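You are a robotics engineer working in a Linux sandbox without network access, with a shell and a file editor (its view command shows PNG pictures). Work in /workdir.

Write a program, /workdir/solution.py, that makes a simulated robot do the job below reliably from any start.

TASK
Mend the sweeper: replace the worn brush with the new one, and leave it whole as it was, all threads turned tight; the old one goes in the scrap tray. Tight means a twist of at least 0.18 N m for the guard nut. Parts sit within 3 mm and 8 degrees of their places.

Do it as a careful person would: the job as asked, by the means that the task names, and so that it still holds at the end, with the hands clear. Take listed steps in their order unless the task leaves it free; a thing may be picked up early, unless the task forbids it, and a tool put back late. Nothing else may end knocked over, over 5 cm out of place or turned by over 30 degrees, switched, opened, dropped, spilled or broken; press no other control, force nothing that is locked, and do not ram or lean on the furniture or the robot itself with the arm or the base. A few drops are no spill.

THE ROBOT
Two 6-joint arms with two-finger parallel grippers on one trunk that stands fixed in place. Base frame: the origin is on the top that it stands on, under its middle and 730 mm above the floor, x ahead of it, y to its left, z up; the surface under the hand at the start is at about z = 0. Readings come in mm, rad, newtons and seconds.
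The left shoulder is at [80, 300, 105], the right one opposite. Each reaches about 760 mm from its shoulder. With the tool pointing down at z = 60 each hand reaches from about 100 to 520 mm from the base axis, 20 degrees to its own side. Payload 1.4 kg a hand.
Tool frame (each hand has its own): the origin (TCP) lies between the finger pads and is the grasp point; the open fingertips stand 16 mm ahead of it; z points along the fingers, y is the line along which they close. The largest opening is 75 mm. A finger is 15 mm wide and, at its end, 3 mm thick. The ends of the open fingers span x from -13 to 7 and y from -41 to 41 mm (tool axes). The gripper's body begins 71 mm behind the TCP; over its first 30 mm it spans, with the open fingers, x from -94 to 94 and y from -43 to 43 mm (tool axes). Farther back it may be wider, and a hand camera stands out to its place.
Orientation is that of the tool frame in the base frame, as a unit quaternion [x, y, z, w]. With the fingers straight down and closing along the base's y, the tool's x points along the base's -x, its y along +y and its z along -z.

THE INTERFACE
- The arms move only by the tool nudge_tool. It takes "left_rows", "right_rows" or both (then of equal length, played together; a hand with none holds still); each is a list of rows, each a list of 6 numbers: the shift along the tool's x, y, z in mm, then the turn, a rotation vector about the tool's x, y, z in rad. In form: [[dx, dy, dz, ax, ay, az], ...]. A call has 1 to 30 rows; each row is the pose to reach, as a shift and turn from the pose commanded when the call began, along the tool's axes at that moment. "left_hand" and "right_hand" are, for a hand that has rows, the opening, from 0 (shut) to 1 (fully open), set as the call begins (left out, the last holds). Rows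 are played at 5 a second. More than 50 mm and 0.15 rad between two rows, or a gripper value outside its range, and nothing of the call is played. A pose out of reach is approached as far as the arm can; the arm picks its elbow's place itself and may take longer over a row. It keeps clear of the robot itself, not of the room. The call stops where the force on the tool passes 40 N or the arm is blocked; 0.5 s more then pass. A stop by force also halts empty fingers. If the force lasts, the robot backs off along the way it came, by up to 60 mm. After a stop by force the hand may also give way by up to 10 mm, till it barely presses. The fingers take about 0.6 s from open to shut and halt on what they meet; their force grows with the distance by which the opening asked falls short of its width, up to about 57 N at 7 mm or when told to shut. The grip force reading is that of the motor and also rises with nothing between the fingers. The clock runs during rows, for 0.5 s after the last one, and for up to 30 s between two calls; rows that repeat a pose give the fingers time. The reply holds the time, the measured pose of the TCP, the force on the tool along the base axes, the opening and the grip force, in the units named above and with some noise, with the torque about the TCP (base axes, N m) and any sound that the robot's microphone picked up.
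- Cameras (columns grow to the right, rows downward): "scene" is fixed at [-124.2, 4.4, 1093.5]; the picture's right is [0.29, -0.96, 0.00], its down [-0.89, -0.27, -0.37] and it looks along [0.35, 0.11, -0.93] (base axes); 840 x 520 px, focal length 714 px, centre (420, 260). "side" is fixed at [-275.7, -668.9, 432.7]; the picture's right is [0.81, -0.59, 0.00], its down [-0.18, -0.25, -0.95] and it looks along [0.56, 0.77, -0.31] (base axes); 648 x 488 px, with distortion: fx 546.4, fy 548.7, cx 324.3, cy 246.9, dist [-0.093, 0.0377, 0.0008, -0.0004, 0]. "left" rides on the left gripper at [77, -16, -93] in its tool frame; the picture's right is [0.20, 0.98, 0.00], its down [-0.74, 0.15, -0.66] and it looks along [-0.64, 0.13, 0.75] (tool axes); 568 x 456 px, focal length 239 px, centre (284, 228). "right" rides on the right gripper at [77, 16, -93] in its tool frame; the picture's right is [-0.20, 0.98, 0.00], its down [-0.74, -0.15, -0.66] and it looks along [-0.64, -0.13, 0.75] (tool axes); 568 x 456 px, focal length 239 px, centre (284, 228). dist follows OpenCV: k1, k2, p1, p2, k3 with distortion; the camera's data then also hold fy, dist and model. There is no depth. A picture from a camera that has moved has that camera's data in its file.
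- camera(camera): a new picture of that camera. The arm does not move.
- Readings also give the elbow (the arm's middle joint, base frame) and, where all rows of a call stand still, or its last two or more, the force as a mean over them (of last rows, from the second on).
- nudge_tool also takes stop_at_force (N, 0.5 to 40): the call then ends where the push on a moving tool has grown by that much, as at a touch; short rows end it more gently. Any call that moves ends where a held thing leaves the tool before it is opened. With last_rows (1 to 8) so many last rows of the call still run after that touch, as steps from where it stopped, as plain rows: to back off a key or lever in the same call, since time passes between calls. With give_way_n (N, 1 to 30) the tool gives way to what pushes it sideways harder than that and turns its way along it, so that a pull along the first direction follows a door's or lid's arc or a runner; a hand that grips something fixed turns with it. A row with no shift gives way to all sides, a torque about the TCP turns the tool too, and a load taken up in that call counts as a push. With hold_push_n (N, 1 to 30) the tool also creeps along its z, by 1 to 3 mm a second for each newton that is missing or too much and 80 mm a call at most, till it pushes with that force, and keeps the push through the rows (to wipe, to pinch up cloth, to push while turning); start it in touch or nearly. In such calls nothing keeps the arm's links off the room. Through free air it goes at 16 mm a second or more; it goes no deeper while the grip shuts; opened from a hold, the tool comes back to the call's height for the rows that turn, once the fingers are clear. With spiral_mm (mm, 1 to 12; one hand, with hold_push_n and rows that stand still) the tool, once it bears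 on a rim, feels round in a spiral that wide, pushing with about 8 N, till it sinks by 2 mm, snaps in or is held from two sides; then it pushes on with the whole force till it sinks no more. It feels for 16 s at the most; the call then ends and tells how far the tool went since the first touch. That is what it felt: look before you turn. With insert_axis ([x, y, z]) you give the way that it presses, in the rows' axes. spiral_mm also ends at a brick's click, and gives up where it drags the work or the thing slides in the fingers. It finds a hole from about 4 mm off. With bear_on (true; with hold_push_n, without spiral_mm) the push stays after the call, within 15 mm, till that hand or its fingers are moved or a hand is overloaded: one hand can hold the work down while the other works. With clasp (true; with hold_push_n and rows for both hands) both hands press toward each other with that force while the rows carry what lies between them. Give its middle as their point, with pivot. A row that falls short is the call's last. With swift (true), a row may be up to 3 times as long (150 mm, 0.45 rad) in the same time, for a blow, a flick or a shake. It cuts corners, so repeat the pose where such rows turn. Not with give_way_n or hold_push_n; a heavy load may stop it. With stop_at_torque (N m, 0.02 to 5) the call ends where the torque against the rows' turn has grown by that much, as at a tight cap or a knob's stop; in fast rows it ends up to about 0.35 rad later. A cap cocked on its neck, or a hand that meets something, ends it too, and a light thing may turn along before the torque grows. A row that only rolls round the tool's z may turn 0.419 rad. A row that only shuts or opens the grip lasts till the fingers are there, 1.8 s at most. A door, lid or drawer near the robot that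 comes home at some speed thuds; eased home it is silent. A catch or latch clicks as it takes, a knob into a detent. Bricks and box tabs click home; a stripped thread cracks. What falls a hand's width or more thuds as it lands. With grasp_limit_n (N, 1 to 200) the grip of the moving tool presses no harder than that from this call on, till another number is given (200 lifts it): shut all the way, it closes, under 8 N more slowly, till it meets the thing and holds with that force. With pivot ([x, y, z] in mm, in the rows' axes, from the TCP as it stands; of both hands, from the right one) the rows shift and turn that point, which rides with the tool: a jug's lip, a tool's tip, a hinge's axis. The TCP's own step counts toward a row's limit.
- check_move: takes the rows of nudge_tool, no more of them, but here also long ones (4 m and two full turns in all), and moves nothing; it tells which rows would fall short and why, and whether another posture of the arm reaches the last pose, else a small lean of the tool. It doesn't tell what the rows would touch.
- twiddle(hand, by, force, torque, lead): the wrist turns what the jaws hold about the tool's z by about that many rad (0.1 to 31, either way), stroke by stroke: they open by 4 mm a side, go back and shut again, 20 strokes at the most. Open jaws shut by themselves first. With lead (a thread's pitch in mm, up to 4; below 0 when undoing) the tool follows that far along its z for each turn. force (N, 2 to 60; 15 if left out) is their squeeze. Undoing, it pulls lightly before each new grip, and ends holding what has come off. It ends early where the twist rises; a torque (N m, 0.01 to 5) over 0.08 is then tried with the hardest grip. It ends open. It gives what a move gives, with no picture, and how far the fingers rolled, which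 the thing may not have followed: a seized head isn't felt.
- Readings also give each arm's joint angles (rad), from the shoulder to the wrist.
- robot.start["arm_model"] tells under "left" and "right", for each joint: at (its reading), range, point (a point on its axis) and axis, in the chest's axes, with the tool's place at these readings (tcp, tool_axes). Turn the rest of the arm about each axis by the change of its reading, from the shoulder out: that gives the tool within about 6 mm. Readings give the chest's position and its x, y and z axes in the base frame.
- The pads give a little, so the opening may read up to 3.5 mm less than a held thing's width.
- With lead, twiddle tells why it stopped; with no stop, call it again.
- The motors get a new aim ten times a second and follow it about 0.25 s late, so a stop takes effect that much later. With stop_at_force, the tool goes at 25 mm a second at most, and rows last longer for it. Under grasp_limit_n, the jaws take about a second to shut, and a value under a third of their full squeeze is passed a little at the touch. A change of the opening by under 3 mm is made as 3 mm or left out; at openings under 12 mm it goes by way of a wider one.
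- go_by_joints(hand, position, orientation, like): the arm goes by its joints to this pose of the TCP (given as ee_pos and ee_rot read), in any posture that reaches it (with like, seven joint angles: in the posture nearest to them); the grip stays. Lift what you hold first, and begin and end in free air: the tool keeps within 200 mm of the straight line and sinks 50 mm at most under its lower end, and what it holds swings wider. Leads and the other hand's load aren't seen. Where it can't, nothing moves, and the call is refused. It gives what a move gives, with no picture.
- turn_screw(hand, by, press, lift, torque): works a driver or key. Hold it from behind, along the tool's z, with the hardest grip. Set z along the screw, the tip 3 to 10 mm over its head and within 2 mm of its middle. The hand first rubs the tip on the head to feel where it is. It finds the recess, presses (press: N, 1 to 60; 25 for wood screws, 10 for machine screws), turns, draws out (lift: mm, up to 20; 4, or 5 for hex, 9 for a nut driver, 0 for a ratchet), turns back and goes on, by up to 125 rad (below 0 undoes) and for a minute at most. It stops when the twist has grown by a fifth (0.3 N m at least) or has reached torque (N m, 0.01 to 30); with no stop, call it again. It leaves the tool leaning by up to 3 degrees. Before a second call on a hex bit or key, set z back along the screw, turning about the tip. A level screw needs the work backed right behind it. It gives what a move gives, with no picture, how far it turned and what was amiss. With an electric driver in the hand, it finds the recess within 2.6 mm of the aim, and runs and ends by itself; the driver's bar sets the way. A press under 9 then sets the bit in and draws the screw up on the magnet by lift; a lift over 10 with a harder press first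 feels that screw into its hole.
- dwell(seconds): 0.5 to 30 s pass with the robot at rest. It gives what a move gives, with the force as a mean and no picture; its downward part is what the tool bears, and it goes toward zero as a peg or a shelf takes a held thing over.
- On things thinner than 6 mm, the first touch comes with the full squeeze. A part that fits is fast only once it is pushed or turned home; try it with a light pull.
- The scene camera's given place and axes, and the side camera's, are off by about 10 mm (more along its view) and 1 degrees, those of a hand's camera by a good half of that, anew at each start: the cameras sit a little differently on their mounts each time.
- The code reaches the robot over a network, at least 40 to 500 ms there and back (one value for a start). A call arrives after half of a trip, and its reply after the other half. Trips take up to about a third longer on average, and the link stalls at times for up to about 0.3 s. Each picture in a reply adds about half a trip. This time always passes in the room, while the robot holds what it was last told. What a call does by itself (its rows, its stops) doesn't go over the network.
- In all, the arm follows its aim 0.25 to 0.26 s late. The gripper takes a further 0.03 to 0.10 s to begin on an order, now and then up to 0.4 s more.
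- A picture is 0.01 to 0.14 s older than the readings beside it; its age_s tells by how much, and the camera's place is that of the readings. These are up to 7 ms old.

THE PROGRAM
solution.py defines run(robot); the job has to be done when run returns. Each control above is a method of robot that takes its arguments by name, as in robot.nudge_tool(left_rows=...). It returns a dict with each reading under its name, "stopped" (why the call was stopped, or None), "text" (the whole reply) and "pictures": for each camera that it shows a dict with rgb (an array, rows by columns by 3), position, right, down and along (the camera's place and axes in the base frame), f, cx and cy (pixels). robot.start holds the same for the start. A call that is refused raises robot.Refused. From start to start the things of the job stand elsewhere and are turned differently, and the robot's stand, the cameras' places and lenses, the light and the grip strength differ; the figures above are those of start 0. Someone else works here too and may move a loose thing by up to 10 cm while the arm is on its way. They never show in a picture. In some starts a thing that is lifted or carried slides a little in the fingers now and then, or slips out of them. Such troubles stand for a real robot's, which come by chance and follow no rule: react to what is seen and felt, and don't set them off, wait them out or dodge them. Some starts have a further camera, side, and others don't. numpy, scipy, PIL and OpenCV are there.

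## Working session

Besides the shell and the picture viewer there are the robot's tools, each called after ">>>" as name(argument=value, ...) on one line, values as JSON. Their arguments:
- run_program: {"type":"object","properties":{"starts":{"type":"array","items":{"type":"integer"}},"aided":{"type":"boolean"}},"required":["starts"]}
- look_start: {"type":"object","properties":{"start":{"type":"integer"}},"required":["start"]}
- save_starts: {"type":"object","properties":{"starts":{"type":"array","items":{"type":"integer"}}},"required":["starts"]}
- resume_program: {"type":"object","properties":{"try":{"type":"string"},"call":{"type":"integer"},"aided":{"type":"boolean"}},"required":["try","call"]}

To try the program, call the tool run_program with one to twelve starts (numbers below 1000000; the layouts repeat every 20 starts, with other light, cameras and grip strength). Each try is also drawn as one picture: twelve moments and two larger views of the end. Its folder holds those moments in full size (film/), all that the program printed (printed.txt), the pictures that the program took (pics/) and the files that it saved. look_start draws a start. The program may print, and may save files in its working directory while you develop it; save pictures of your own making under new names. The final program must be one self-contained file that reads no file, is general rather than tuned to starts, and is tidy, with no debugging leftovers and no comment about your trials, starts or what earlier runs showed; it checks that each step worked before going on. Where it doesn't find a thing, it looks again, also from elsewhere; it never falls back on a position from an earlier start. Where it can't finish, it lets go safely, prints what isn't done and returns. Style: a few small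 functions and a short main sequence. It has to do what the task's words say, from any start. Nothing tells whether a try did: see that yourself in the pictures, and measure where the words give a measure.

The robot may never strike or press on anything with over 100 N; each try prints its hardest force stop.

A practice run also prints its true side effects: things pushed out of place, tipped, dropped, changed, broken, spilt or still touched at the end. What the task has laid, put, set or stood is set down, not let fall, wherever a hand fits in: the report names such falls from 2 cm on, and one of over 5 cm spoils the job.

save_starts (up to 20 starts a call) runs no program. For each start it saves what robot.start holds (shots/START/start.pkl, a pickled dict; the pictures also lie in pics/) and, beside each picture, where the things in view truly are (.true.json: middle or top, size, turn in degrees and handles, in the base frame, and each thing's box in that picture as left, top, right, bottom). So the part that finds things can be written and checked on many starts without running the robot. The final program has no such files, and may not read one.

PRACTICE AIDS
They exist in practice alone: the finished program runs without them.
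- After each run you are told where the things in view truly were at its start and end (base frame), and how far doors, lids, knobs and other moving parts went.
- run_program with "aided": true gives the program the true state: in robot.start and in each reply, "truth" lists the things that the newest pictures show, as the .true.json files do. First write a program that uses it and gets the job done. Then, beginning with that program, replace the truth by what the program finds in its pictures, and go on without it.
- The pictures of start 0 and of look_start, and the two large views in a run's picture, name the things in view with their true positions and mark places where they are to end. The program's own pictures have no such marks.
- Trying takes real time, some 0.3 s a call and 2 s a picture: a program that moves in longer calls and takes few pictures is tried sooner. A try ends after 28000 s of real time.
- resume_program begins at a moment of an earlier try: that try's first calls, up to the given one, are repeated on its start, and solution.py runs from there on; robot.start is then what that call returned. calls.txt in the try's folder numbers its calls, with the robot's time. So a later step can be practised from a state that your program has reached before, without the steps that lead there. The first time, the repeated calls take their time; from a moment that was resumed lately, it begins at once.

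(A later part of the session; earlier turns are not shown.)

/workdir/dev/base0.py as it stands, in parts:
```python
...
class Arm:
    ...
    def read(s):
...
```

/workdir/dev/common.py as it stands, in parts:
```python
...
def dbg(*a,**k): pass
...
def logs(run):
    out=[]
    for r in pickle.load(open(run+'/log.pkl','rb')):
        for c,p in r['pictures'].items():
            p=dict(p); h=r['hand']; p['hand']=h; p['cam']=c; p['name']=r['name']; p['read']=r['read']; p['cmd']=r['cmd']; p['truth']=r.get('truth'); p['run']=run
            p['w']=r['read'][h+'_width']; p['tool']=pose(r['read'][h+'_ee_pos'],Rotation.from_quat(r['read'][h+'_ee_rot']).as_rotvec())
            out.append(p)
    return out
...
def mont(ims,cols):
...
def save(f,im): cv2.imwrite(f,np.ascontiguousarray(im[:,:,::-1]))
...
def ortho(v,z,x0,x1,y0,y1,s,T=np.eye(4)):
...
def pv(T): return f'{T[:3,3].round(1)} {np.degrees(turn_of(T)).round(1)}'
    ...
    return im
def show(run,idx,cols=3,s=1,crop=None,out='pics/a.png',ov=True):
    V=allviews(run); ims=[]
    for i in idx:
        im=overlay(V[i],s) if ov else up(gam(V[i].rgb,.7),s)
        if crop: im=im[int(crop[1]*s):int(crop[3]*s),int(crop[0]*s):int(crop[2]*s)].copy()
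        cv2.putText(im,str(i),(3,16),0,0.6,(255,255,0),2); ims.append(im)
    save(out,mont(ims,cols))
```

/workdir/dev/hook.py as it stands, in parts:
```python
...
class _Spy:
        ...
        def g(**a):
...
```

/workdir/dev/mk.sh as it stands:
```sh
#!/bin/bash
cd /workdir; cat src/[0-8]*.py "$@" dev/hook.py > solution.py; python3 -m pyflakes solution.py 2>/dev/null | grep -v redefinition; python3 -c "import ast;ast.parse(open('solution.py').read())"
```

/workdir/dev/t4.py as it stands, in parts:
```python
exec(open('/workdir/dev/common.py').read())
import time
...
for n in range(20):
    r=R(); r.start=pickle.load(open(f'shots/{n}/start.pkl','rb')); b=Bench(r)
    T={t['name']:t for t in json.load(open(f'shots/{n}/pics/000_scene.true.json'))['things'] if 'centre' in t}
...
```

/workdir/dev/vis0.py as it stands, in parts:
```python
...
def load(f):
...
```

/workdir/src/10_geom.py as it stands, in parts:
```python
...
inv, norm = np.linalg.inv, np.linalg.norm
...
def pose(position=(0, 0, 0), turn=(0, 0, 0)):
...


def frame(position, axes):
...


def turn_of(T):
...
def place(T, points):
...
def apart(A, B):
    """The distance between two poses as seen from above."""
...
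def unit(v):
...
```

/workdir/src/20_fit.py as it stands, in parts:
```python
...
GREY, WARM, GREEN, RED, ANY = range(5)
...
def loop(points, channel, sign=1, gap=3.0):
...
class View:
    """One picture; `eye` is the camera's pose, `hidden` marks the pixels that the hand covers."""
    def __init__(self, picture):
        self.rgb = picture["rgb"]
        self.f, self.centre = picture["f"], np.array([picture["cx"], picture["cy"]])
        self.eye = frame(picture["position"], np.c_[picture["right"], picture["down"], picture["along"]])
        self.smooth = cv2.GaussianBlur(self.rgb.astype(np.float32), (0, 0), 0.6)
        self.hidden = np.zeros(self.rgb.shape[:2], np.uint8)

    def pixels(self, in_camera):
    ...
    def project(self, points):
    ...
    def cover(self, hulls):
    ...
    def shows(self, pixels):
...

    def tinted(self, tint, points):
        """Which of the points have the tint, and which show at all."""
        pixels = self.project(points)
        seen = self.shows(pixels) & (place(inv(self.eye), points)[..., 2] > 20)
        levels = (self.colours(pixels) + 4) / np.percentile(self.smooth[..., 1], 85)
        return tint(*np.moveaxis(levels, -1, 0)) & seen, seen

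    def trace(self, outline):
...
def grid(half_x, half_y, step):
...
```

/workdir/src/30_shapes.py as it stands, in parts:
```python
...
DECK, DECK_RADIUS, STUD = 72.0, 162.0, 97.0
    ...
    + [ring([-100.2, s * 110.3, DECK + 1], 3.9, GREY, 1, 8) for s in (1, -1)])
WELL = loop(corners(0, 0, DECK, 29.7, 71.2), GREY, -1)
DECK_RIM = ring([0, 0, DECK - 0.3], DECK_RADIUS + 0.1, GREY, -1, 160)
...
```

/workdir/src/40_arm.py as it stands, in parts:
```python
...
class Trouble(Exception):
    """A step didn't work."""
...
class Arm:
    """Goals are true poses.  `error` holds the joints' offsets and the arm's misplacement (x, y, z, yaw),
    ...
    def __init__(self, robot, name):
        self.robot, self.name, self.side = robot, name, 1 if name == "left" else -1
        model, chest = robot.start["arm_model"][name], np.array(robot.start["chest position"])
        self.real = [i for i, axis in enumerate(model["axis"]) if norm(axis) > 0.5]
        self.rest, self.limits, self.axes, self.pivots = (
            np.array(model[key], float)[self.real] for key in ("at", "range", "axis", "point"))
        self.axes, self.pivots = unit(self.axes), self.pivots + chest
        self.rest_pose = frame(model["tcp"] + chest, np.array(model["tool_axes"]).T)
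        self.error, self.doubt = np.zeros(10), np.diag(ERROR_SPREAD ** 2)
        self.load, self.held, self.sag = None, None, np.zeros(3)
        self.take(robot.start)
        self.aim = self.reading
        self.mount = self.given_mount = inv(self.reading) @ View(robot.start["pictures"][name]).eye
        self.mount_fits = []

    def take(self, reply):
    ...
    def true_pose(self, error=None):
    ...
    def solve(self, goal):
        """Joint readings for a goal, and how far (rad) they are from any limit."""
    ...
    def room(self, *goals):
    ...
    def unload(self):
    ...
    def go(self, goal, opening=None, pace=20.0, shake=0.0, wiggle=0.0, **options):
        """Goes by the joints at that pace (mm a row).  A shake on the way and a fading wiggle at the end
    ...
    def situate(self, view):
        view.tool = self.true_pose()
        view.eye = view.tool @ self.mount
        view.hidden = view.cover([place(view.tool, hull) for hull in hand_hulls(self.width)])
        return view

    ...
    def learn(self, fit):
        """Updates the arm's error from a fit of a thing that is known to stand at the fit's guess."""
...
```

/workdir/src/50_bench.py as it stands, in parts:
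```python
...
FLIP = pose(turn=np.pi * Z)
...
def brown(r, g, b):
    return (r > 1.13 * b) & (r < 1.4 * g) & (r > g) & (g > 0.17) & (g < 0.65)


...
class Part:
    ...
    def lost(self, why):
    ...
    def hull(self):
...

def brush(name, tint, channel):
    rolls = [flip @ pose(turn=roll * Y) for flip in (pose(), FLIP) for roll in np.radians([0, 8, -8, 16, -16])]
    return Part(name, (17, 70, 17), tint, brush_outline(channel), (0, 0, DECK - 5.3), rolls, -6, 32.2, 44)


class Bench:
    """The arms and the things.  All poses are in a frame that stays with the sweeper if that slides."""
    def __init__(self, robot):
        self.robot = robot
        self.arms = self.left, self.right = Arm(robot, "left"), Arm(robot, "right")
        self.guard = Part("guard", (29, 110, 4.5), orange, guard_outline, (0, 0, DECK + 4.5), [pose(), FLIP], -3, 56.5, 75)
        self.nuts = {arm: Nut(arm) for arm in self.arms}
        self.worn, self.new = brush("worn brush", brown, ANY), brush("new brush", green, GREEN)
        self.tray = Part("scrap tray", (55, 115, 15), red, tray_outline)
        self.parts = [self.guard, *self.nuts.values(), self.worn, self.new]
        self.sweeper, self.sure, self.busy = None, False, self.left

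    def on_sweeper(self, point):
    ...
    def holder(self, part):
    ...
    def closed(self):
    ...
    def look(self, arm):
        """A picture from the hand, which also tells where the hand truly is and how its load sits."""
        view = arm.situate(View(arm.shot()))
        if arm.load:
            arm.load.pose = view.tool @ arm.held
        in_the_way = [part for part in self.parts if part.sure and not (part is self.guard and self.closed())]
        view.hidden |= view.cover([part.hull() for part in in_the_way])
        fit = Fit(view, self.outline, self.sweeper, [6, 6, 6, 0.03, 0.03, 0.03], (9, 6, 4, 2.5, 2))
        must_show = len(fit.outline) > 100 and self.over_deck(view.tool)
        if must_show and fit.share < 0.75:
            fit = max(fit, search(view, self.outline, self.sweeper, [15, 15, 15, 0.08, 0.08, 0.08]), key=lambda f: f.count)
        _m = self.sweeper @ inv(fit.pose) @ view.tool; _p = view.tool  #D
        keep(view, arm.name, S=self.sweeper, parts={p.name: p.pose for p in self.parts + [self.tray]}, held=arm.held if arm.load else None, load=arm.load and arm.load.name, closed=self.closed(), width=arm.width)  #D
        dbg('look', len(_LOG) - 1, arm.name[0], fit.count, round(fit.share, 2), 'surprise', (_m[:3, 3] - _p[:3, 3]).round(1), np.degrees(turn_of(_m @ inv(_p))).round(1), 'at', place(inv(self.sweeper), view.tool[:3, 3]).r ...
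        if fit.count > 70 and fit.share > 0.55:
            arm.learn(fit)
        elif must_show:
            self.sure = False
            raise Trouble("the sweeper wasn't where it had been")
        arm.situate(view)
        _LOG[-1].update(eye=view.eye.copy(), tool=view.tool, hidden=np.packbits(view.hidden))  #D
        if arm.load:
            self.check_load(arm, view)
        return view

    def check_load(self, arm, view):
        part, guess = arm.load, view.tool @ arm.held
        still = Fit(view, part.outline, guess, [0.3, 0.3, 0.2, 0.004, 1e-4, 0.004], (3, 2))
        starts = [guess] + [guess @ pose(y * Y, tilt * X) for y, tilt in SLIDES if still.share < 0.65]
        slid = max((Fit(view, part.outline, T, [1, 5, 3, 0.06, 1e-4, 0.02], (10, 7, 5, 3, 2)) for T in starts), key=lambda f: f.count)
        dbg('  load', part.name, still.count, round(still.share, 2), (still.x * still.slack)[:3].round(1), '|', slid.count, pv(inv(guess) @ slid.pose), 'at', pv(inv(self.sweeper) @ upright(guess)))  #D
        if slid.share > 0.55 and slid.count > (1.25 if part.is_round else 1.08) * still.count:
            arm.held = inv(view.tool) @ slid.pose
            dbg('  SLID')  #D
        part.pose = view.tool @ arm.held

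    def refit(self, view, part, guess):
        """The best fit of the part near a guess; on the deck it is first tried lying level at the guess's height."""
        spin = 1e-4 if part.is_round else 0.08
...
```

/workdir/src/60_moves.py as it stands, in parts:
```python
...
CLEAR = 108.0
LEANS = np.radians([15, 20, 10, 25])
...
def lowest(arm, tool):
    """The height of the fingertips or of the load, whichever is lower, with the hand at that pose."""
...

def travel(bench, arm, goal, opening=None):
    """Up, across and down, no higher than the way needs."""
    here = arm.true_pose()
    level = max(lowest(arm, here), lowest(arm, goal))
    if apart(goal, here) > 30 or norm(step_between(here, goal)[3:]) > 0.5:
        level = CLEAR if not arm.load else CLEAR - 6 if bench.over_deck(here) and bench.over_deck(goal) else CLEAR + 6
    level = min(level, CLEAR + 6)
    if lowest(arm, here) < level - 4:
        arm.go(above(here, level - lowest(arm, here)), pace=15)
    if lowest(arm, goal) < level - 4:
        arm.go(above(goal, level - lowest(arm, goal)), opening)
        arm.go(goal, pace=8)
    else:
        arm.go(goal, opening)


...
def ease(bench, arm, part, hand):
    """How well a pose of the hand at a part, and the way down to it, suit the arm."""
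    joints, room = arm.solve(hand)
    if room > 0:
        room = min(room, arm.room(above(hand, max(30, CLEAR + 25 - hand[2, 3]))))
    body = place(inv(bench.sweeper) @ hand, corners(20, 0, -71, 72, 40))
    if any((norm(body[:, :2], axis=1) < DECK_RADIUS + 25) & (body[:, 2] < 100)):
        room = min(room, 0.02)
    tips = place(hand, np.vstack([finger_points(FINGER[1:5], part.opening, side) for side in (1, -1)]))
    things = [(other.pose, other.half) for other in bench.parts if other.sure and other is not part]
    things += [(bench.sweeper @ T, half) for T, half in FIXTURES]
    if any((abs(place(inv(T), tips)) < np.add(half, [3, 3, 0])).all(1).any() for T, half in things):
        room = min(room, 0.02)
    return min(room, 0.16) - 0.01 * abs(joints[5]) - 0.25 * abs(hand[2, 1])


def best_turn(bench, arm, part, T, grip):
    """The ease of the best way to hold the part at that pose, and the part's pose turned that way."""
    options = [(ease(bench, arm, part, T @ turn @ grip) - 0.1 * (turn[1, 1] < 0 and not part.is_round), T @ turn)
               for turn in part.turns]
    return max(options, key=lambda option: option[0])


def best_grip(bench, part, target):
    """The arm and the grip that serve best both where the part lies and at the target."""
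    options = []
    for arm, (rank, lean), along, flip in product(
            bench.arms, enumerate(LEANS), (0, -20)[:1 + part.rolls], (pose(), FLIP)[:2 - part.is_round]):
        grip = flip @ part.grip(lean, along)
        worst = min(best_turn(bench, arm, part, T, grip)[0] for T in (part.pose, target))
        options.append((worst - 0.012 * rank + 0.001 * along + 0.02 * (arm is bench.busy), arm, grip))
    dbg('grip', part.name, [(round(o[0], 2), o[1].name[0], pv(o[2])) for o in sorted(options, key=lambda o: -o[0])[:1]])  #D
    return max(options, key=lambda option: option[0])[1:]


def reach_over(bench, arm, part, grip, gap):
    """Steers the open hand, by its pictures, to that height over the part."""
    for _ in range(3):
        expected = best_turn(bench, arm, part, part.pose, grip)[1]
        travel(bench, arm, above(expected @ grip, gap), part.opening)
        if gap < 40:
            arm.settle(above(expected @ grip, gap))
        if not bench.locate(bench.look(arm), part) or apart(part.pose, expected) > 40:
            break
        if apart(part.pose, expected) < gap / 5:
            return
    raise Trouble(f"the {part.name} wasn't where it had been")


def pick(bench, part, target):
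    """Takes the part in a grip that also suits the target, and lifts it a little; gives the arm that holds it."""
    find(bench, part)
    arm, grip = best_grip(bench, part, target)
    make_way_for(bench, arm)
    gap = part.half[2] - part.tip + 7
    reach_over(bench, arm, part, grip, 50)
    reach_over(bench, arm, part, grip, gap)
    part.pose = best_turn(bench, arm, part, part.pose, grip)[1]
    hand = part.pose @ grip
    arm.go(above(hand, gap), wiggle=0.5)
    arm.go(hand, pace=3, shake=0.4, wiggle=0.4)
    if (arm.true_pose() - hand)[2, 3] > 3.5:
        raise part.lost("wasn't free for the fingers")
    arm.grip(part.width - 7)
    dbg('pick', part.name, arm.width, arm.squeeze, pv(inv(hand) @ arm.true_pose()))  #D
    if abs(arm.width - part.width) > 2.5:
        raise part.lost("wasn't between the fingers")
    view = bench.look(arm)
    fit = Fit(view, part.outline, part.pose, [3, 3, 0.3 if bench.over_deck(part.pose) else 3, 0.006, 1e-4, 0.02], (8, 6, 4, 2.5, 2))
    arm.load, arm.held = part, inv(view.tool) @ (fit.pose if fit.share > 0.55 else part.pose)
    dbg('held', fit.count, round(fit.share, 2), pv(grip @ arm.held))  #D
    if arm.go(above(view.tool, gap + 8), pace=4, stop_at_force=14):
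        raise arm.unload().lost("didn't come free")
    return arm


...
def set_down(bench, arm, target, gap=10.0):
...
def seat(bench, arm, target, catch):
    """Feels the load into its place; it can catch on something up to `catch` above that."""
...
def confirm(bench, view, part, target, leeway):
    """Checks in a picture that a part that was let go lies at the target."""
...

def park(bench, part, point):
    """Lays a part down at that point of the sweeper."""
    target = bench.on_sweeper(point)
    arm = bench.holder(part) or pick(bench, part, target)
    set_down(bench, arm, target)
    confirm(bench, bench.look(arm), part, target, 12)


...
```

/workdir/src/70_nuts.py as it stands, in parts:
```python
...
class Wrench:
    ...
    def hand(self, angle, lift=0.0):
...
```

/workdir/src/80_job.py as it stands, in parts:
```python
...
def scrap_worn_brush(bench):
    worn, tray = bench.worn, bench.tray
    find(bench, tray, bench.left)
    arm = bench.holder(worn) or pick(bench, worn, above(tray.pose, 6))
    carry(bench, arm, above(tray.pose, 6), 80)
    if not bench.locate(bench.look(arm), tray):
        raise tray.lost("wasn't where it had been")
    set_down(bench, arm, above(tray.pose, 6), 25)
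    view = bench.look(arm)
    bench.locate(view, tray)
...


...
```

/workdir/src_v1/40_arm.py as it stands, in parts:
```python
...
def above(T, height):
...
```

```bash
cd /workdir && cat > dev/t12.py <<'E'
exec(open('/workdir/dev/common.py').read())
ims=[]
for n in (7,9,10,12,19,6,0,3):
    v=View(pickle.load(open(f'shots/{n}/start.pkl','rb'))['pictures']['scene'])
    im=ortho(v,0,-150,750,-700,700,0.35)
    for x in range(0,700,100): cv2.line(im,(0,int((750-x)*.35)),(600,int((750-x)*.35)),(0,255,255) if x==0 else (90,90,160),1)
    for y in range(-600,700,100): cv2.line(im,(int((700-y)*.35),0),(int((700-y)*.35),600),(0,255,255) if y==0 else (90,90,160),1)
    cv2.putText(im,str(n),(3,16),0,0.6,(255,255,0),2); ims.append(im)
save('pics/a.png',mont(ims,3))
E
python3 dev/t12.py; python3 dev/t4.py
```

```text
0 [300.  90.] new r l20 a-6 (0.15 y78r0) (0.15 y90r0) 1.4 | 
    worn l l15 a-5 (0.05 y-90r0F) (0.15 y90r0) | guard r l20 a-6 (0.15 y90r0) (0.16 y90r0) | nut l l15 a-5 (0.16 y-60r0) (0.16 y-30r0) | nut r l15 a-5 (0.16 y75r0) (0.16 y45r0) 
1 [400. -60.] new r l15 a-5 (0.11 y84r0) (0.15 y90r0) 1.5 | 
    worn l l25 a7 (0.15 y-90r0) (0.14 y-90r0) | guard r l15 a-5 (0.15 y90r0) (0.15 y90r0) | nut r l20 a-6 (0.16 y60r0) (0.16 y45r0) | nut r l15 a-5 (0.16 y45r0) (0.16 y30r0) 
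2 [300.  40.] new r l15 a-5 (0.15 y71r0) (0.15 y90r0) 1.3 | 
    worn l l15 a-5 (0.05 y-90r0F) (0.14 y90r0) | guard r l15 a-5 (0.15 y90r0) (0.16 y90r0) | nut r l20 a-6 (0.16 y75r0) (0.16 y60r0) | nut r l15 a-5 (0.16 y75r0) (0.16 y45r0) 
3 [400.  40.] new r l15 a-5 (0.11 y110r-8) (0.12 y92r-8) 1.6 | 
    worn l l15 a5 (0.14 y-90r0) (0.11 y-92r8) | guard l l15 a5 (0.14 y-90r0) (0.15 y-90r0) | nut l l15 a-5 (0.16 y-45r0) (0.16 y-30r0) | nut r l15 a-5 (0.16 y60r0) (0.16 y30r0) 
4 [400. -10.] new r l15 a-5 (0.11 y102r-8) (0.12 y92r-8) 1.5 | 
    worn l l15 a5 (0.12 y-92r8) (0.13 y-90r0) | guard r l20 a-6 (0.15 y90r0) (0.15 y90r0) | nut l l15 a-5 (0.16 y-45r0) (0.16 y-30r0) | nut r l15 a-5 (0.16 y45r0) (0.16 y30r0) 
5 [400. -60.] new r l15 a-5 (0.15 y56r0) (0.15 y90r0) 1.5 | 
6 [ 400. -110.] new r l15 a-5 (0.15 y60r0) (0.15 y90r0) 1.6 | 
    worn l l20 a26 (0.06 y-93r8) (0.15 y-90r0) | guard r l15 a-5 (0.15 y90r0) (0.15 y90r0) | nut r l15 a-5 (0.16 y45r0) (0.16 y45r0) | nut r l15 a-5 (0.16 y30r0) (0.16 y15r0) 
7 [400. -60.] new r l15 a5 (0.10 y-98r0) (0.05 y90r0F) 1.6 | 
8 [350. -10.] new r l10 a-5 (0.08 y92r-8) (0.13 y90r0) 1.3 | 
    worn l l15 a5 (0.15 y-90r0) (0.11 y-92r8) | guard r l15 a-5 (0.15 y90r0) (0.15 y90r0) | nut r l20 a-6 (0.16 y60r0) (0.16 y60r0) | nut r l15 a-5 (0.16 y60r0) (0.16 y30r0) 
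9 [400.  40.] new r l15 a-5 (0.05 y-57r0F) (0.12 y92r-8) 1.4 | 
10 [400. -60.] new r l15 a5 (0.15 y-72r0) (0.05 y90r0F) 1.5 | 
11 [350. -10.] new r l15 a-5 (0.15 y80r0) (0.15 y90r0) 1.3 | 
12 [350. -10.] new r l15 a5 (0.15 y-69r0) (0.05 y90r0F) 1.3 | 
13 [300.  90.] new r l20 a-6 (0.15 y91r0) (0.15 y90r0) 1.5 | 
14 [400. -60.] new r l15 a-5 (0.12 y60r0) (0.15 y90r0) 1.6 | 
15 [400.  40.] new r l15 a-5 (0.15 y77r0) (0.12 y92r-8) 1.5 | 
16 [300.  40.] new r l15 a-5 (0.14 y91r0) (0.15 y90r0) 1.4 | 
17 [400. -60.] new r l15 a-5 (0.15 y58r0) (0.15 y90r0) 1.7 | 
18 [350.  40.] new r l20 a-6 (0.15 y57r0) (0.15 y90r0) 1.5 | 
    worn l l10 a5 (0.15 y-90r0) (0.11 y-91r8) | guard r l20 a-6 (0.15 y90r0) (0.15 y90r0) | nut l l15 a-5 (0.16 y-45r0) (0.16 y-30r0) | nut r l15 a-5 (0.16 y60r0) (0.16 y45r0) 
19 [400. -60.] new r l15 a-5 (0.06 y-55r0F) (0.15 y90r0) 1.7 | 
[np.float64(0.08), np.float64(0.12), np.float64(0.26), np.float64(0.26), np.float64(0.26), np.float64(0.12), np.float64(0.12), np.float64(0.12), np.float64(0.27), np.float64(0.08), np.float64(0.12), np.float64(0.26), np.float64(0.26), np.float64(0.26), np.float64(0.12), np.float64(0.12), np.float64(0.12), np.float64(0.27)]
```

View /workdir/pics/a.png

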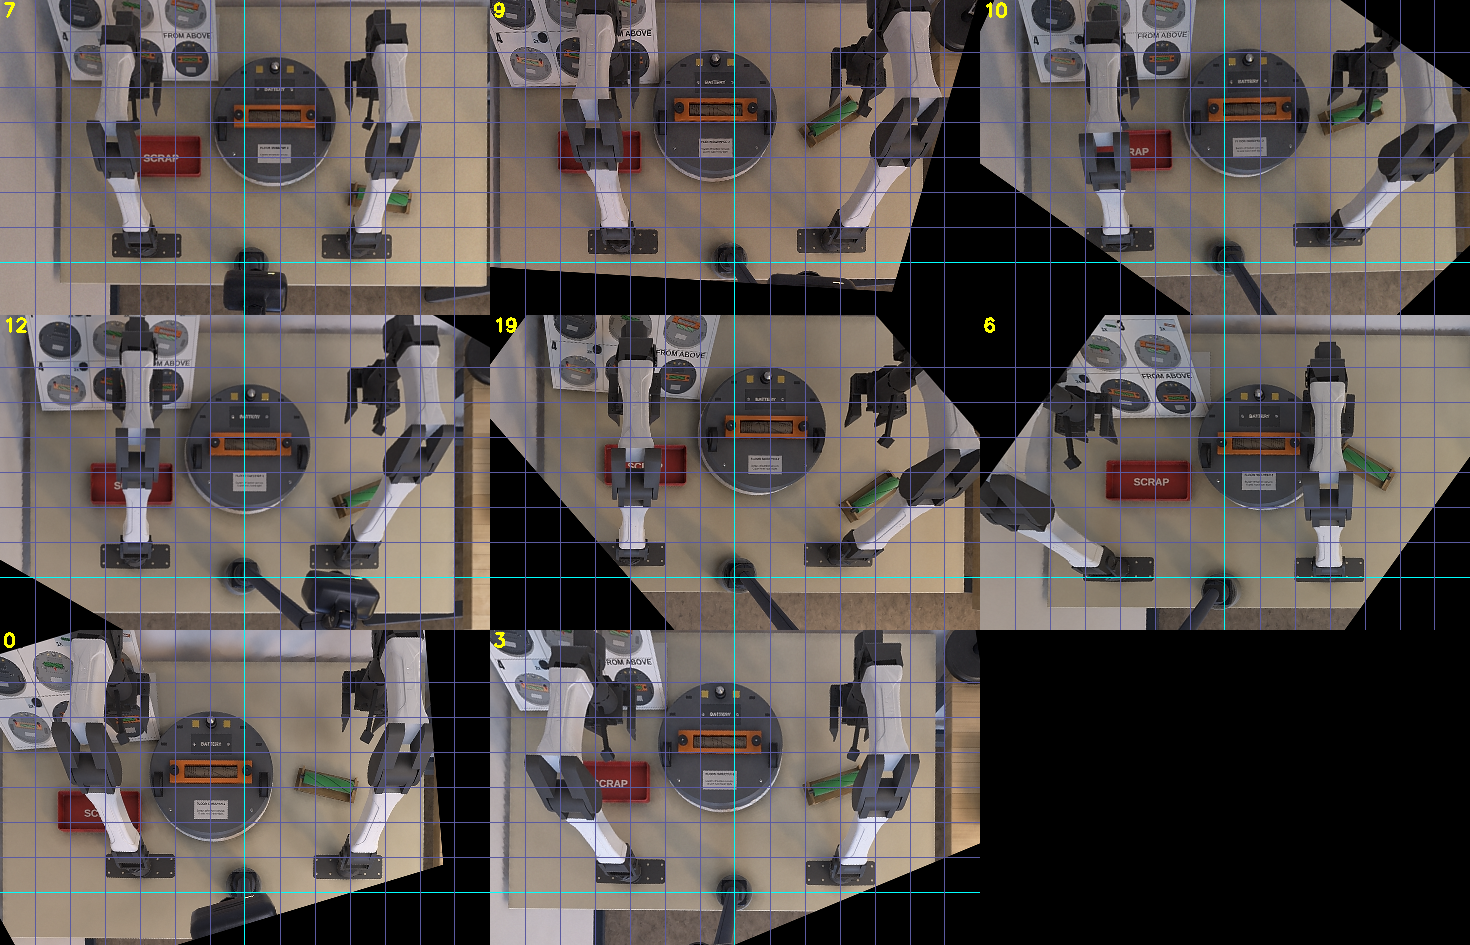

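```bash
cd /workdir && cp -r src src_v2 && python3 - <<'E'
import re
def sub(f,a,b):
    s=open(f).read(); assert s.count(a)==1,(f,a,s.count(a)); open(f,'w').write(s.replace(a,b))
# white balance
sub('src/20_fit.py','''        self.hidden = np.zeros(self.rgb.shape[:2], np.uint8)
''','''        self.hidden, self.white = np.zeros(self.rgb.shape[:2], np.uint8), np.ones(3)
''')
sub('src/20_fit.py','''    def tinted(self, tint, points):
        """Which of the points have the tint, and which show at all."""
        pixels = self.project(points)
        seen = self.shows(pixels) & (place(inv(self.eye), points)[..., 2] > 20)
        levels = (self.colours(pixels) + 4) / np.percentile(self.smooth[..., 1], 85)
        return tint(*np.moveaxis(levels, -1, 0)) & seen, seen
''','''    def sample(self, points):
        """The colours at these points, and which of them show."""
        pixels = self.project(points)
        return self.colours(pixels) + 4, self.shows(pixels) & (place(inv(self.eye), points)[..., 2] > 20)

    def tinted(self, tint, points):
        colours, seen = self.sample(points)
        levels = colours / self.white / np.percentile(self.smooth[..., 1], 85)
        return tint(*np.moveaxis(levels, -1, 0)) & seen, seen
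''')
sub('src/30_shapes.py','''WELL = loop(''','''LABEL = grid(20, 40, 5) + [-100, 0, DECK]
WELL = loop(''')
sub('src/40_arm.py','''        self.mount_fits = []
''','''        self.mount_fits, self.white = [], np.ones(3)
''')
sub('src/40_arm.py','''        view.tool = self.true_pose()
''','''        view.tool, view.white = self.true_pose(), self.white
''')
sub('src/50_bench.py','''(r > 1.13 * b)''','''(r > 1.1 * b)''')
sub('src/50_bench.py','''            arm.learn(fit)
        elif''','''            arm.learn(fit)
            colours, seen = view.sample(place(fit.pose, LABEL))
            if self.closed() and seen.mean() > 0.7:
                arm.white = np.median(colours[seen] / colours[seen][:, 1:2], 0)
        elif''')
sub('src/50_bench.py','''        part.pose = view.tool @ arm.held

    def refit''','''        part.pose = view.tool @ arm.held
        view.hidden |= view.cover([part.hull()])

    def refit''')
sub('src/50_bench.py','''def brush(name, tint, channel):
    rolls = [flip @ pose(turn=roll * Y) for flip in (pose(), FLIP) for roll in np.radians([0, 8, -8, 16, -16])]
''','''def brush(name, tint, channel, flips):
    rolls = [flip @ pose(turn=roll * Y) for flip in flips for roll in np.radians([0, 8, -8, 16, -16])]
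''')
sub('src/50_bench.py','''(0, 0, DECK + 4.5), [pose(), FLIP], -3''','''(0, 0, DECK + 4.5), [pose()], -3''')
sub('src/50_bench.py','''        self.worn, self.new = brush("worn brush", brown, ANY), brush("new brush", green, GREEN)
''','''        self.worn = brush("worn brush", brown, ANY, [pose(), FLIP])
        self.new = brush("new brush", green, GREEN, [pose()])
''')
# travel
sub('src/60_moves.py','''def travel(bench''','''def raised(arm, T, level):
    """The hand over that pose with nothing below the level, tipped outwards if it is out of reach otherwise."""
    for tip in np.radians(np.arange(0, 30, 3)):
        goal = frame(T[:3, 3], (pose(turn=tip * unit(np.cross(T[:3, 3] - arm.pivots[0], Z))) @ T)[:3, :3])
        goal = above(goal, level - lowest(arm, goal))
        if arm.room(goal) > 0.02:
            return goal
    return above(T, level - lowest(arm, T))


def travel(bench''')
sub('src/60_moves.py','''arm.go(above(here, level - lowest(arm, here)), pace=15)''','''arm.go(raised(arm, here, level), pace=15)''')
sub('src/60_moves.py','''arm.go(above(goal, level - lowest(arm, goal)), opening)''','''arm.go(raised(arm, goal, level), opening)''')
sub('src/60_moves.py','''arm.room(above(hand, max(30, CLEAR + 25 - hand[2, 3])))''','''arm.room(above(hand, 50))''')
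sub('src/60_moves.py','''    options = [(ease(bench, arm, part, T @ turn @ grip) - 0.1 * (turn[1, 1] < 0 and not part.is_round), T @ turn)
               for turn in part.turns]
    return max(options, key=lambda option: option[0])
''','''    return max(((ease(bench, arm, part, T @ turn @ grip), T @ turn) for turn in part.turns), key=lambda option: option[0])
''')
s=open('src/60_moves.py').read()
a=s.index('def best_grip'); b=s.index('def reach_over')
s=s[:a]+'''def best_grip(bench, part, source, target):
    """The merit, arm and grip that serve best at both poses of the part, or else at the first."""
    options = []
    for arm, (rank, lean), along, flip in product(
            bench.arms, enumerate(LEANS), (0, -20)[:1 + part.rolls], (pose(), FLIP)[:2 - part.is_round]):
        grip = flip @ part.grip(lean, along)
        merit = best_turn(bench, arm, part, source, grip)[0]
        if merit > 0:
            there = best_turn(bench, arm, part, target, grip)[0]
            merit = merit + (0.3 + min(there - merit, 0) if there > 0.03 else 0)
        options.append((merit - 0.012 * rank + 0.001 * along + 0.02 * (arm is bench.busy), arm, grip))
    dbg('grip', part.name, [(round(o[0], 2), o[1].name[0], pv(o[2])) for o in sorted(options, key=lambda o: -o[0])[:1]])  #D
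    return max(options, key=lambda option: option[0])


'''+s[b:]
s=s.replace('''    arm, grip = best_grip(bench, part, target)
''','''    _, arm, grip = best_grip(bench, part, part.pose, target)
''')
a=s.index('def park')
s=s[:a]+'''def lay_down(bench, arm, target):
    part = arm.load
    set_down(bench, arm, target)
    confirm(bench, bench.look(arm), part, target, 12)


def free_places(bench, part):
    """Poses on the table that keep clear of the things on it and of the place that the part came from."""
    for arm, reach, bearing in product(bench.arms, (170, 260, 350), np.radians([-15, 0, 20, 45, 70])):
        T = pose(arm.pivots[0] * [1, 1, 0] + part.half[2] * Z, -arm.side * bearing * Z) @ pose(reach * X)
        points = place(T, grid(0, part.half[1] + 10, 10))
        gaps = [norm(np.maximum(abs(place(inv(thing.pose), points)) - thing.half, 0)[..., :2], axis=-1).min()
                for thing in (part, bench.tray, bench.new) if thing.sure]
        if min(gaps) > 60 and norm((points - bench.sweeper[:3, 3])[..., :2], axis=-1).min() > DECK_RADIUS + 55:
            yield T


def fetch(bench, part, target):
    """Gives an arm that holds the part and can take it to the target, if need be by a second grip."""
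    arm = bench.holder(part) or pick(bench, part, target)
    ease_at = lambda T: best_turn(bench, arm, part, T, inv(arm.held))[0]
    if ease_at(target) > 0:
        return arm
    stops = [T for T in free_places(bench, part) if ease_at(T) > 0.04]
    if not stops:
        raise Trouble(f"the {part.name} can't be brought to its place")
    lay_down(bench, arm, max(stops, key=lambda T: best_grip(bench, part, T, target)[0] + ease_at(T) - apart(T, part.pose) / 5000))
    return pick(bench, part, target)


def park(bench, part, point):
    """Lays a part down at that point of the sweeper."""
    target = bench.on_sweeper(point)
    lay_down(bench, fetch(bench, part, target), target)


def put_in(bench, part, catch, height=0.0):
    """Puts a part into its place in the sweeper, or to that height over it."""
    target = above(bench.on_sweeper(part.home), height)
    arm = fetch(bench, part, target)
    seat(bench, arm, target, catch)
    confirm(bench, bench.look(arm), part, target, 3)


'''
open('src/60_moves.py','w').write(s)
sub('src/80_job.py','''bench.holder(worn) or pick(bench, worn, above(tray.pose, 6))''','''fetch(bench, worn, above(tray.pose, 6))''')
E
cat > dev/t4.py <<'E'
exec(open('/workdir/dev/common.py').read())
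import time
class R: pass
seen=set()
for n in range(20):
    r=R(); r.start=pickle.load(open(f'shots/{n}/start.pkl','rb')); b=Bench(r)
    T={t['name']:t for t in json.load(open(f'shots/{n}/pics/000_scene.true.json'))['things'] if 'centre' in t}
    b.sweeper=pose([*T['upturned sweeper']['centre'][:2],0])
    P=lambda nm,z:pose([*T[nm]['centre'][:2],z],np.radians(T[nm]['yaw']+90)*Z)
    b.tray.pose,b.tray.sure=P('scrap tray',15),True
    def f(p,src,dst,busy,again=True):
        p.pose=src; p.sure=True; b.busy=busy; t=time.time(); m,a,g=best_grip(b,p,src,dst); o=f'{a.name[0]} l{np.degrees(np.arccos(-g[2,2])):.0f} a{g[1,3]:.0f}'
        for s in (src,dst):
            e,H=best_turn(b,a,p,s,g); fl=(inv(s)@H)[1,1]<0 and not p.is_round; H=H@g; o+=f' ({e:.2f} y{np.degrees(np.arctan2(-H[1,0],-H[0,0])):.0f}r{np.degrees(H[2,1]):.0f}{"F"*int(fl)})'
        if e<=0 and again:
            ea=lambda T:best_turn(b,a,p,T,g)[0]
            st=[S for S in free_places(b,p) if ea(S)>0.04]
            S=max(st,key=lambda S:best_grip(b,p,S,dst)[0]+ea(S)-apart(S,src)/5000)
            o+=f'\n      from {pv(src)} via {len(st)} {pv(S)} {ea(S):.2f} then '+f(p,S,dst,a,False)
        p.sure=False
        return o
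    W=b.on_sweeper(b.new.home); t=time.time()
    b.guard.pose,b.guard.sure=b.on_sweeper((-66,0,76.5)),True
    print(n,b.sweeper[:2,3],'new',f(b.new,P('brush',25),W,b.right),round(time.time()-t,1),end=' | ')
    if tuple(b.sweeper[:2,3]) not in seen:
        seen.add(tuple(b.sweeper[:2,3]))
        print('\n    worn',f(b.worn,W,P('scrap tray',21),b.left),'| guard',f(b.guard,b.on_sweeper((0,0,76.5)),b.on_sweeper((-66,0,76.5)),b.right),end=' ')
        b.guard.pose=b.on_sweeper(b.guard.home); b.guard.sure=True
        for a in b.arms: print('| nut',f(b.nuts[a],b.on_sweeper((-127,60*a.side,78)),b.on_sweeper((0,97*a.side,93)),b.right),end=' ')
    print()
E
python3 dev/t4.py
```

```text
0 [300.  90.] new r l15 a-5 (0.15 y78r0) (0.15 y90r0) 0.5 | 
    worn l l15 a-5 (0.15 y-90r0F) (0.15 y90r0) | guard r l20 a-6 (0.15 y90r0) (0.16 y90r0) | nut l l15 a-5 (0.16 y-60r0) (0.16 y-30r0) | nut r l15 a-5 (0.16 y75r0) (0.16 y45r0) 
1 [400. -60.] new r l15 a-5 (0.14 y84r0) (0.15 y90r0) 0.5 | 
    worn l l25 a-7 (0.15 y-90r0F) (0.14 y-90r0F) | guard r l20 a-6 (0.15 y90r0) (0.15 y90r0) | nut r l20 a-6 (0.16 y60r0) (0.16 y45r0) | nut r l15 a-5 (0.16 y45r0) (0.16 y30r0) 
2 [300.  40.] new r l15 a-5 (0.15 y71r0) (0.15 y90r0) 0.5 | 
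    worn l l15 a5 (0.15 y-90r0) (0.15 y90r0F) | guard r l15 a-5 (0.15 y90r0) (0.16 y90r0) | nut l l15 a-5 (0.16 y-60r0) (0.16 y-30r0) | nut r l15 a-5 (0.16 y75r0) (0.16 y45r0) 
3 [400.  40.] new r l15 a-5 (0.14 y108r0) (0.12 y92r-8) 0.6 | 
    worn l l15 a-5 (0.15 y-90r0F) (0.15 y90r0) | guard l l20 a6 (0.15 y-90r0) (0.15 y-90r0) | nut l l15 a-5 (0.16 y-45r0) (0.16 y-30r0) | nut r l15 a-5 (0.16 y60r0) (0.16 y30r0) 
4 [400. -10.] new r l20 a-6 (0.14 y100r0) (0.15 y90r0) 0.6 | 
    worn l l20 a-6 (0.15 y-90r0F) (0.14 y90r0) | guard r l20 a-6 (0.15 y90r0) (0.15 y90r0) | nut l l15 a-5 (0.16 y-45r0) (0.16 y-30r0) | nut r l15 a-5 (0.16 y45r0) (0.16 y30r0) 
5 [400. -60.] new r l15 a-5 (0.15 y56r0) (0.15 y90r0) 0.5 | 
6 [ 400. -110.] new r l15 a-5 (0.15 y60r0) (0.15 y90r0) 0.5 | 
    worn l l20 a-26 (0.11 y-93r8F) (0.15 y-90r0F) | guard r l15 a-5 (0.15 y90r0) (0.15 y90r0) | nut r l20 a-6 (0.16 y45r0) (0.16 y45r0) | nut r l15 a-5 (0.16 y30r0) (0.16 y15r0) 
7 [400. -60.] new r l15 a-5 (0.11 y82r0) (0.15 y90r0) 0.6 | 
8 [350. -10.] new r l15 a-5 (0.12 y91r0) (0.15 y90r0) 0.6 | 
    worn l l15 a-5 (0.15 y-90r0F) (0.14 y90r0) | guard r l15 a-5 (0.15 y90r0) (0.15 y90r0) | nut l l15 a-5 (0.16 y-60r0) (0.16 y-30r0) | nut r l15 a-5 (0.16 y60r0) (0.16 y30r0) 
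9 [400.  40.] new r l15 a5 (0.15 y-57r0) (-0.44 y-92r8)
      from [ 401. -297.   25.] [ 0.  0. 33.] via 6 [ 230.  -300.1   17. ] [0. 0. 0.] 0.14 then r l15 a-5 (0.14 y90r0) (0.12 y92r-8) 5.3 | 
10 [400. -60.] new r l15 a5 (0.15 y-72r0) (-0.18 y-90r0)
      from [ 402. -371.   25.] [ 0.  0. 18.] via 5 [ 224.3 -344.1   17. ] [  0.   0. -15.] 0.14 then r l15 a-5 (0.14 y75r0) (0.15 y90r0) 4.0 | 
11 [350. -10.] new r l15 a-5 (0.15 y80r0) (0.15 y90r0) 0.5 | 
12 [350. -10.] new r l15 a5 (0.15 y-69r0) (-0.32 y-88r-8)
      from [ 230. -356.   25.] [ 0.  0. 21.] via 2 [ 398.2 -390.5   17. ] [  0.   0. -15.] 0.14 then r l15 a-5 (0.14 y75r0) (0.15 y90r0) 1.9 | 
13 [300.  90.] new r l15 a-5 (0.15 y91r0) (0.15 y90r0) 0.6 | 
14 [400. -60.] new r l15 a-5 (0.15 y60r0) (0.15 y90r0) 0.5 | 
15 [400.  40.] new r l15 a-5 (0.15 y77r0) (0.12 y92r-8) 0.6 | 
16 [300.  40.] new r l15 a-5 (0.14 y91r0) (0.15 y90r0) 0.5 | 
17 [400. -60.] new r l15 a-5 (0.15 y58r0) (0.15 y90r0) 0.5 | 
18 [350.  40.] new r l15 a-5 (0.15 y57r0) (0.15 y90r0) 0.5 | 
    worn l l15 a-5 (0.15 y-90r0F) (0.15 y90r0) | guard r l20 a-6 (0.15 y90r0) (0.15 y90r0) | nut l l15 a-5 (0.16 y-45r0) (0.16 y-30r0) | nut r l15 a-5 (0.16 y60r0) (0.16 y45r0) 
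19 [400. -60.] new r l15 a5 (0.16 y-55r0) (-0.18 y-90r0)
      from [ 229. -389.   25.] [ 0.  0. 35.] via 3 [ 398.1 -390.5   17. ] [  0.   0. -15.] 0.14 then r l15 a-5 (0.14 y75r0) (0.15 y90r0) 2.5 | 
```

```bash
cd /workdir && python3 - <<'E'
def sub(f,a,b):
    s=open(f).read(); assert s.count(a)==1,(f,a,s.count(a)); open(f,'w').write(s.replace(a,b))
sub('src/60_moves.py','''    return max(((ease(bench, arm, part, T @ turn @ grip), T @ turn) for turn in part.turns), key=lambda option: option[0])
''','''    options = [(ease(bench, arm, part, T @ turn @ grip) - 0.04 * (part.rolls and turn[1, 1] < 0), T @ turn)
               for turn in part.turns]
    return max(options, key=lambda option: option[0])
''')
E
cat > dev/drops.py <<'E'

_DROPS={}
_play=Arm.play
def _dplay(self,aims,opening=None,**o):
    p=self.load
    if p and _DROPS.get(p.name) and apart(aims[-1],self.aim)>50:
        _DROPS[p.name]-=1
        k=int(_rng.uniform(0.05,0.9)*len(aims))
        if k: _play(self,aims[:k],opening,**o)
        self.load=None
        _play(self,aims[k:k+2],p.width+14)
        _play(self,[self.aim]*3,p.width-7)
        self.load=p
        raise self.unload().lost(f"slipped out (forced at {k}/{len(aims)})")
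    return _play(self,aims,opening,**o)
Arm.play=_dplay
def dev_steps(b,steps):
    global _rng
    _rng=np.random.default_rng(int(abs(b.left.reading.sum()+b.right.reading.sum()*7)*1000))
    for n,pr in (('left nut',.4),('right nut',.4),('guard',.4),('worn brush',1),('new brush',1)): _DROPS[n]=int(_rng.random()<pr)
    dbg('DROPS',_DROPS)
    return steps[:6]
E
dev/mk.sh dev/drops.py; cat > dev/t13.py <<'E'
exec(open('/workdir/dev/common.py').read())
class R: pass
for n in (6,7,1,0,3,8):
    r=R(); r.start=pickle.load(open(f'shots/{n}/start.pkl','rb')); b=Bench(r)
    T={t['name']:t for t in json.load(open(f'shots/{n}/pics/000_scene.true.json'))['things'] if 'centre' in t}
    b.sweeper=pose([*T['upturned sweeper']['centre'][:2],0])
    P=lambda nm,z:pose([*T[nm]['centre'][:2],z],np.radians(T[nm]['yaw']+90)*Z)
    W=b.on_sweeper(b.new.home)
    for p,src,dst in ((b.new,P('brush',25),W),(b.worn,W,P('scrap tray',21))):
        m,a,g=best_grip(b,p,src,dst); a.load,a.held=p,inv(g); o=f'{n} {p.name}'
        for s in (src,dst):
            H=best_turn(b,a,p,s,g)[1]@g; U=raised(a,H,114); o+=f' | tip {np.degrees(norm(turn_of(U@inv(H)))):.0f} room {a.room(U):.2f} {np.degrees(a.solve(U)[0]).round()}'
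        a.load=None; print(o)
E
python3 dev/t13.py
```

```text
6 new brush | tip 0 room 0.17 [-20.   8.  91.  78.  75. -79.] | tip 0 room 0.17 [ 28.  24.  70.  78.  77. -61.]
6 worn brush | tip 3 room 0.18 [ 50.  47.  34.  75.  83. -41.] | tip 0 room 0.20 [ 11.  -5. 104.  76.  70. -78.]
7 new brush | tip 12 room 0.04 [ -28.  -36.  123.   86.   76. -110.] | tip 0 room 0.14 [ 35.  31.  60.  80.  78. -55.]
7 worn brush | tip 0 room 0.13 [ 44.  47.  35.  81.  72. -44.] | tip 0 room 0.15 [  1.  -5. 105.  80.  65. -89.]
1 new brush | tip 0 room 0.10 [ -9.  12.  86.  83.  75. -93.] | tip 0 room 0.14 [ 35.  31.  60.  80.  78. -55.]
1 worn brush | tip 0 room 0.13 [ 43.  47.  35.  81.  72. -44.] | tip 0 room 0.15 [  1.  -5. 105.  80.  65. -89.]
0 new brush | tip 0 room 0.24 [ 14.  -9. 108.  74.  77. -63.] | tip 0 room 0.08 [ 58.  43.  41.  84.  82. -31.]
0 worn brush | tip 0 room 0.30 [ 40.   7.  93.  71.  79. -49.] | tip 0 room 0.21 [-35. -22. 117.  76. 102.  54.]
3 new brush | tip 0 room 0.06 [   3.   -3.  103.   84.   76. -106.] | tip 0 room 0.13 [ 47.  44.  40.  80.  85. -44.]
3 worn brush | tip 0 room 0.11 [ 37.  34.  55.  82.  78. -52.] | tip 0 room 0.06 [ -15.   -2.  101.   84.   76. -105.]
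8 new brush | tip 6 room 0.04 [ -18.  -24.  118.   85.   76. -110.] | tip 0 room 0.20 [ 44.  28.  65.  77.  79. -45.]
8 worn brush | tip 0 room 0.17 [ 46.  32.  58.  78.  80. -43.] | tip 0 room 0.07 [ -5. -15. 113.  84.  75. -95.]
```

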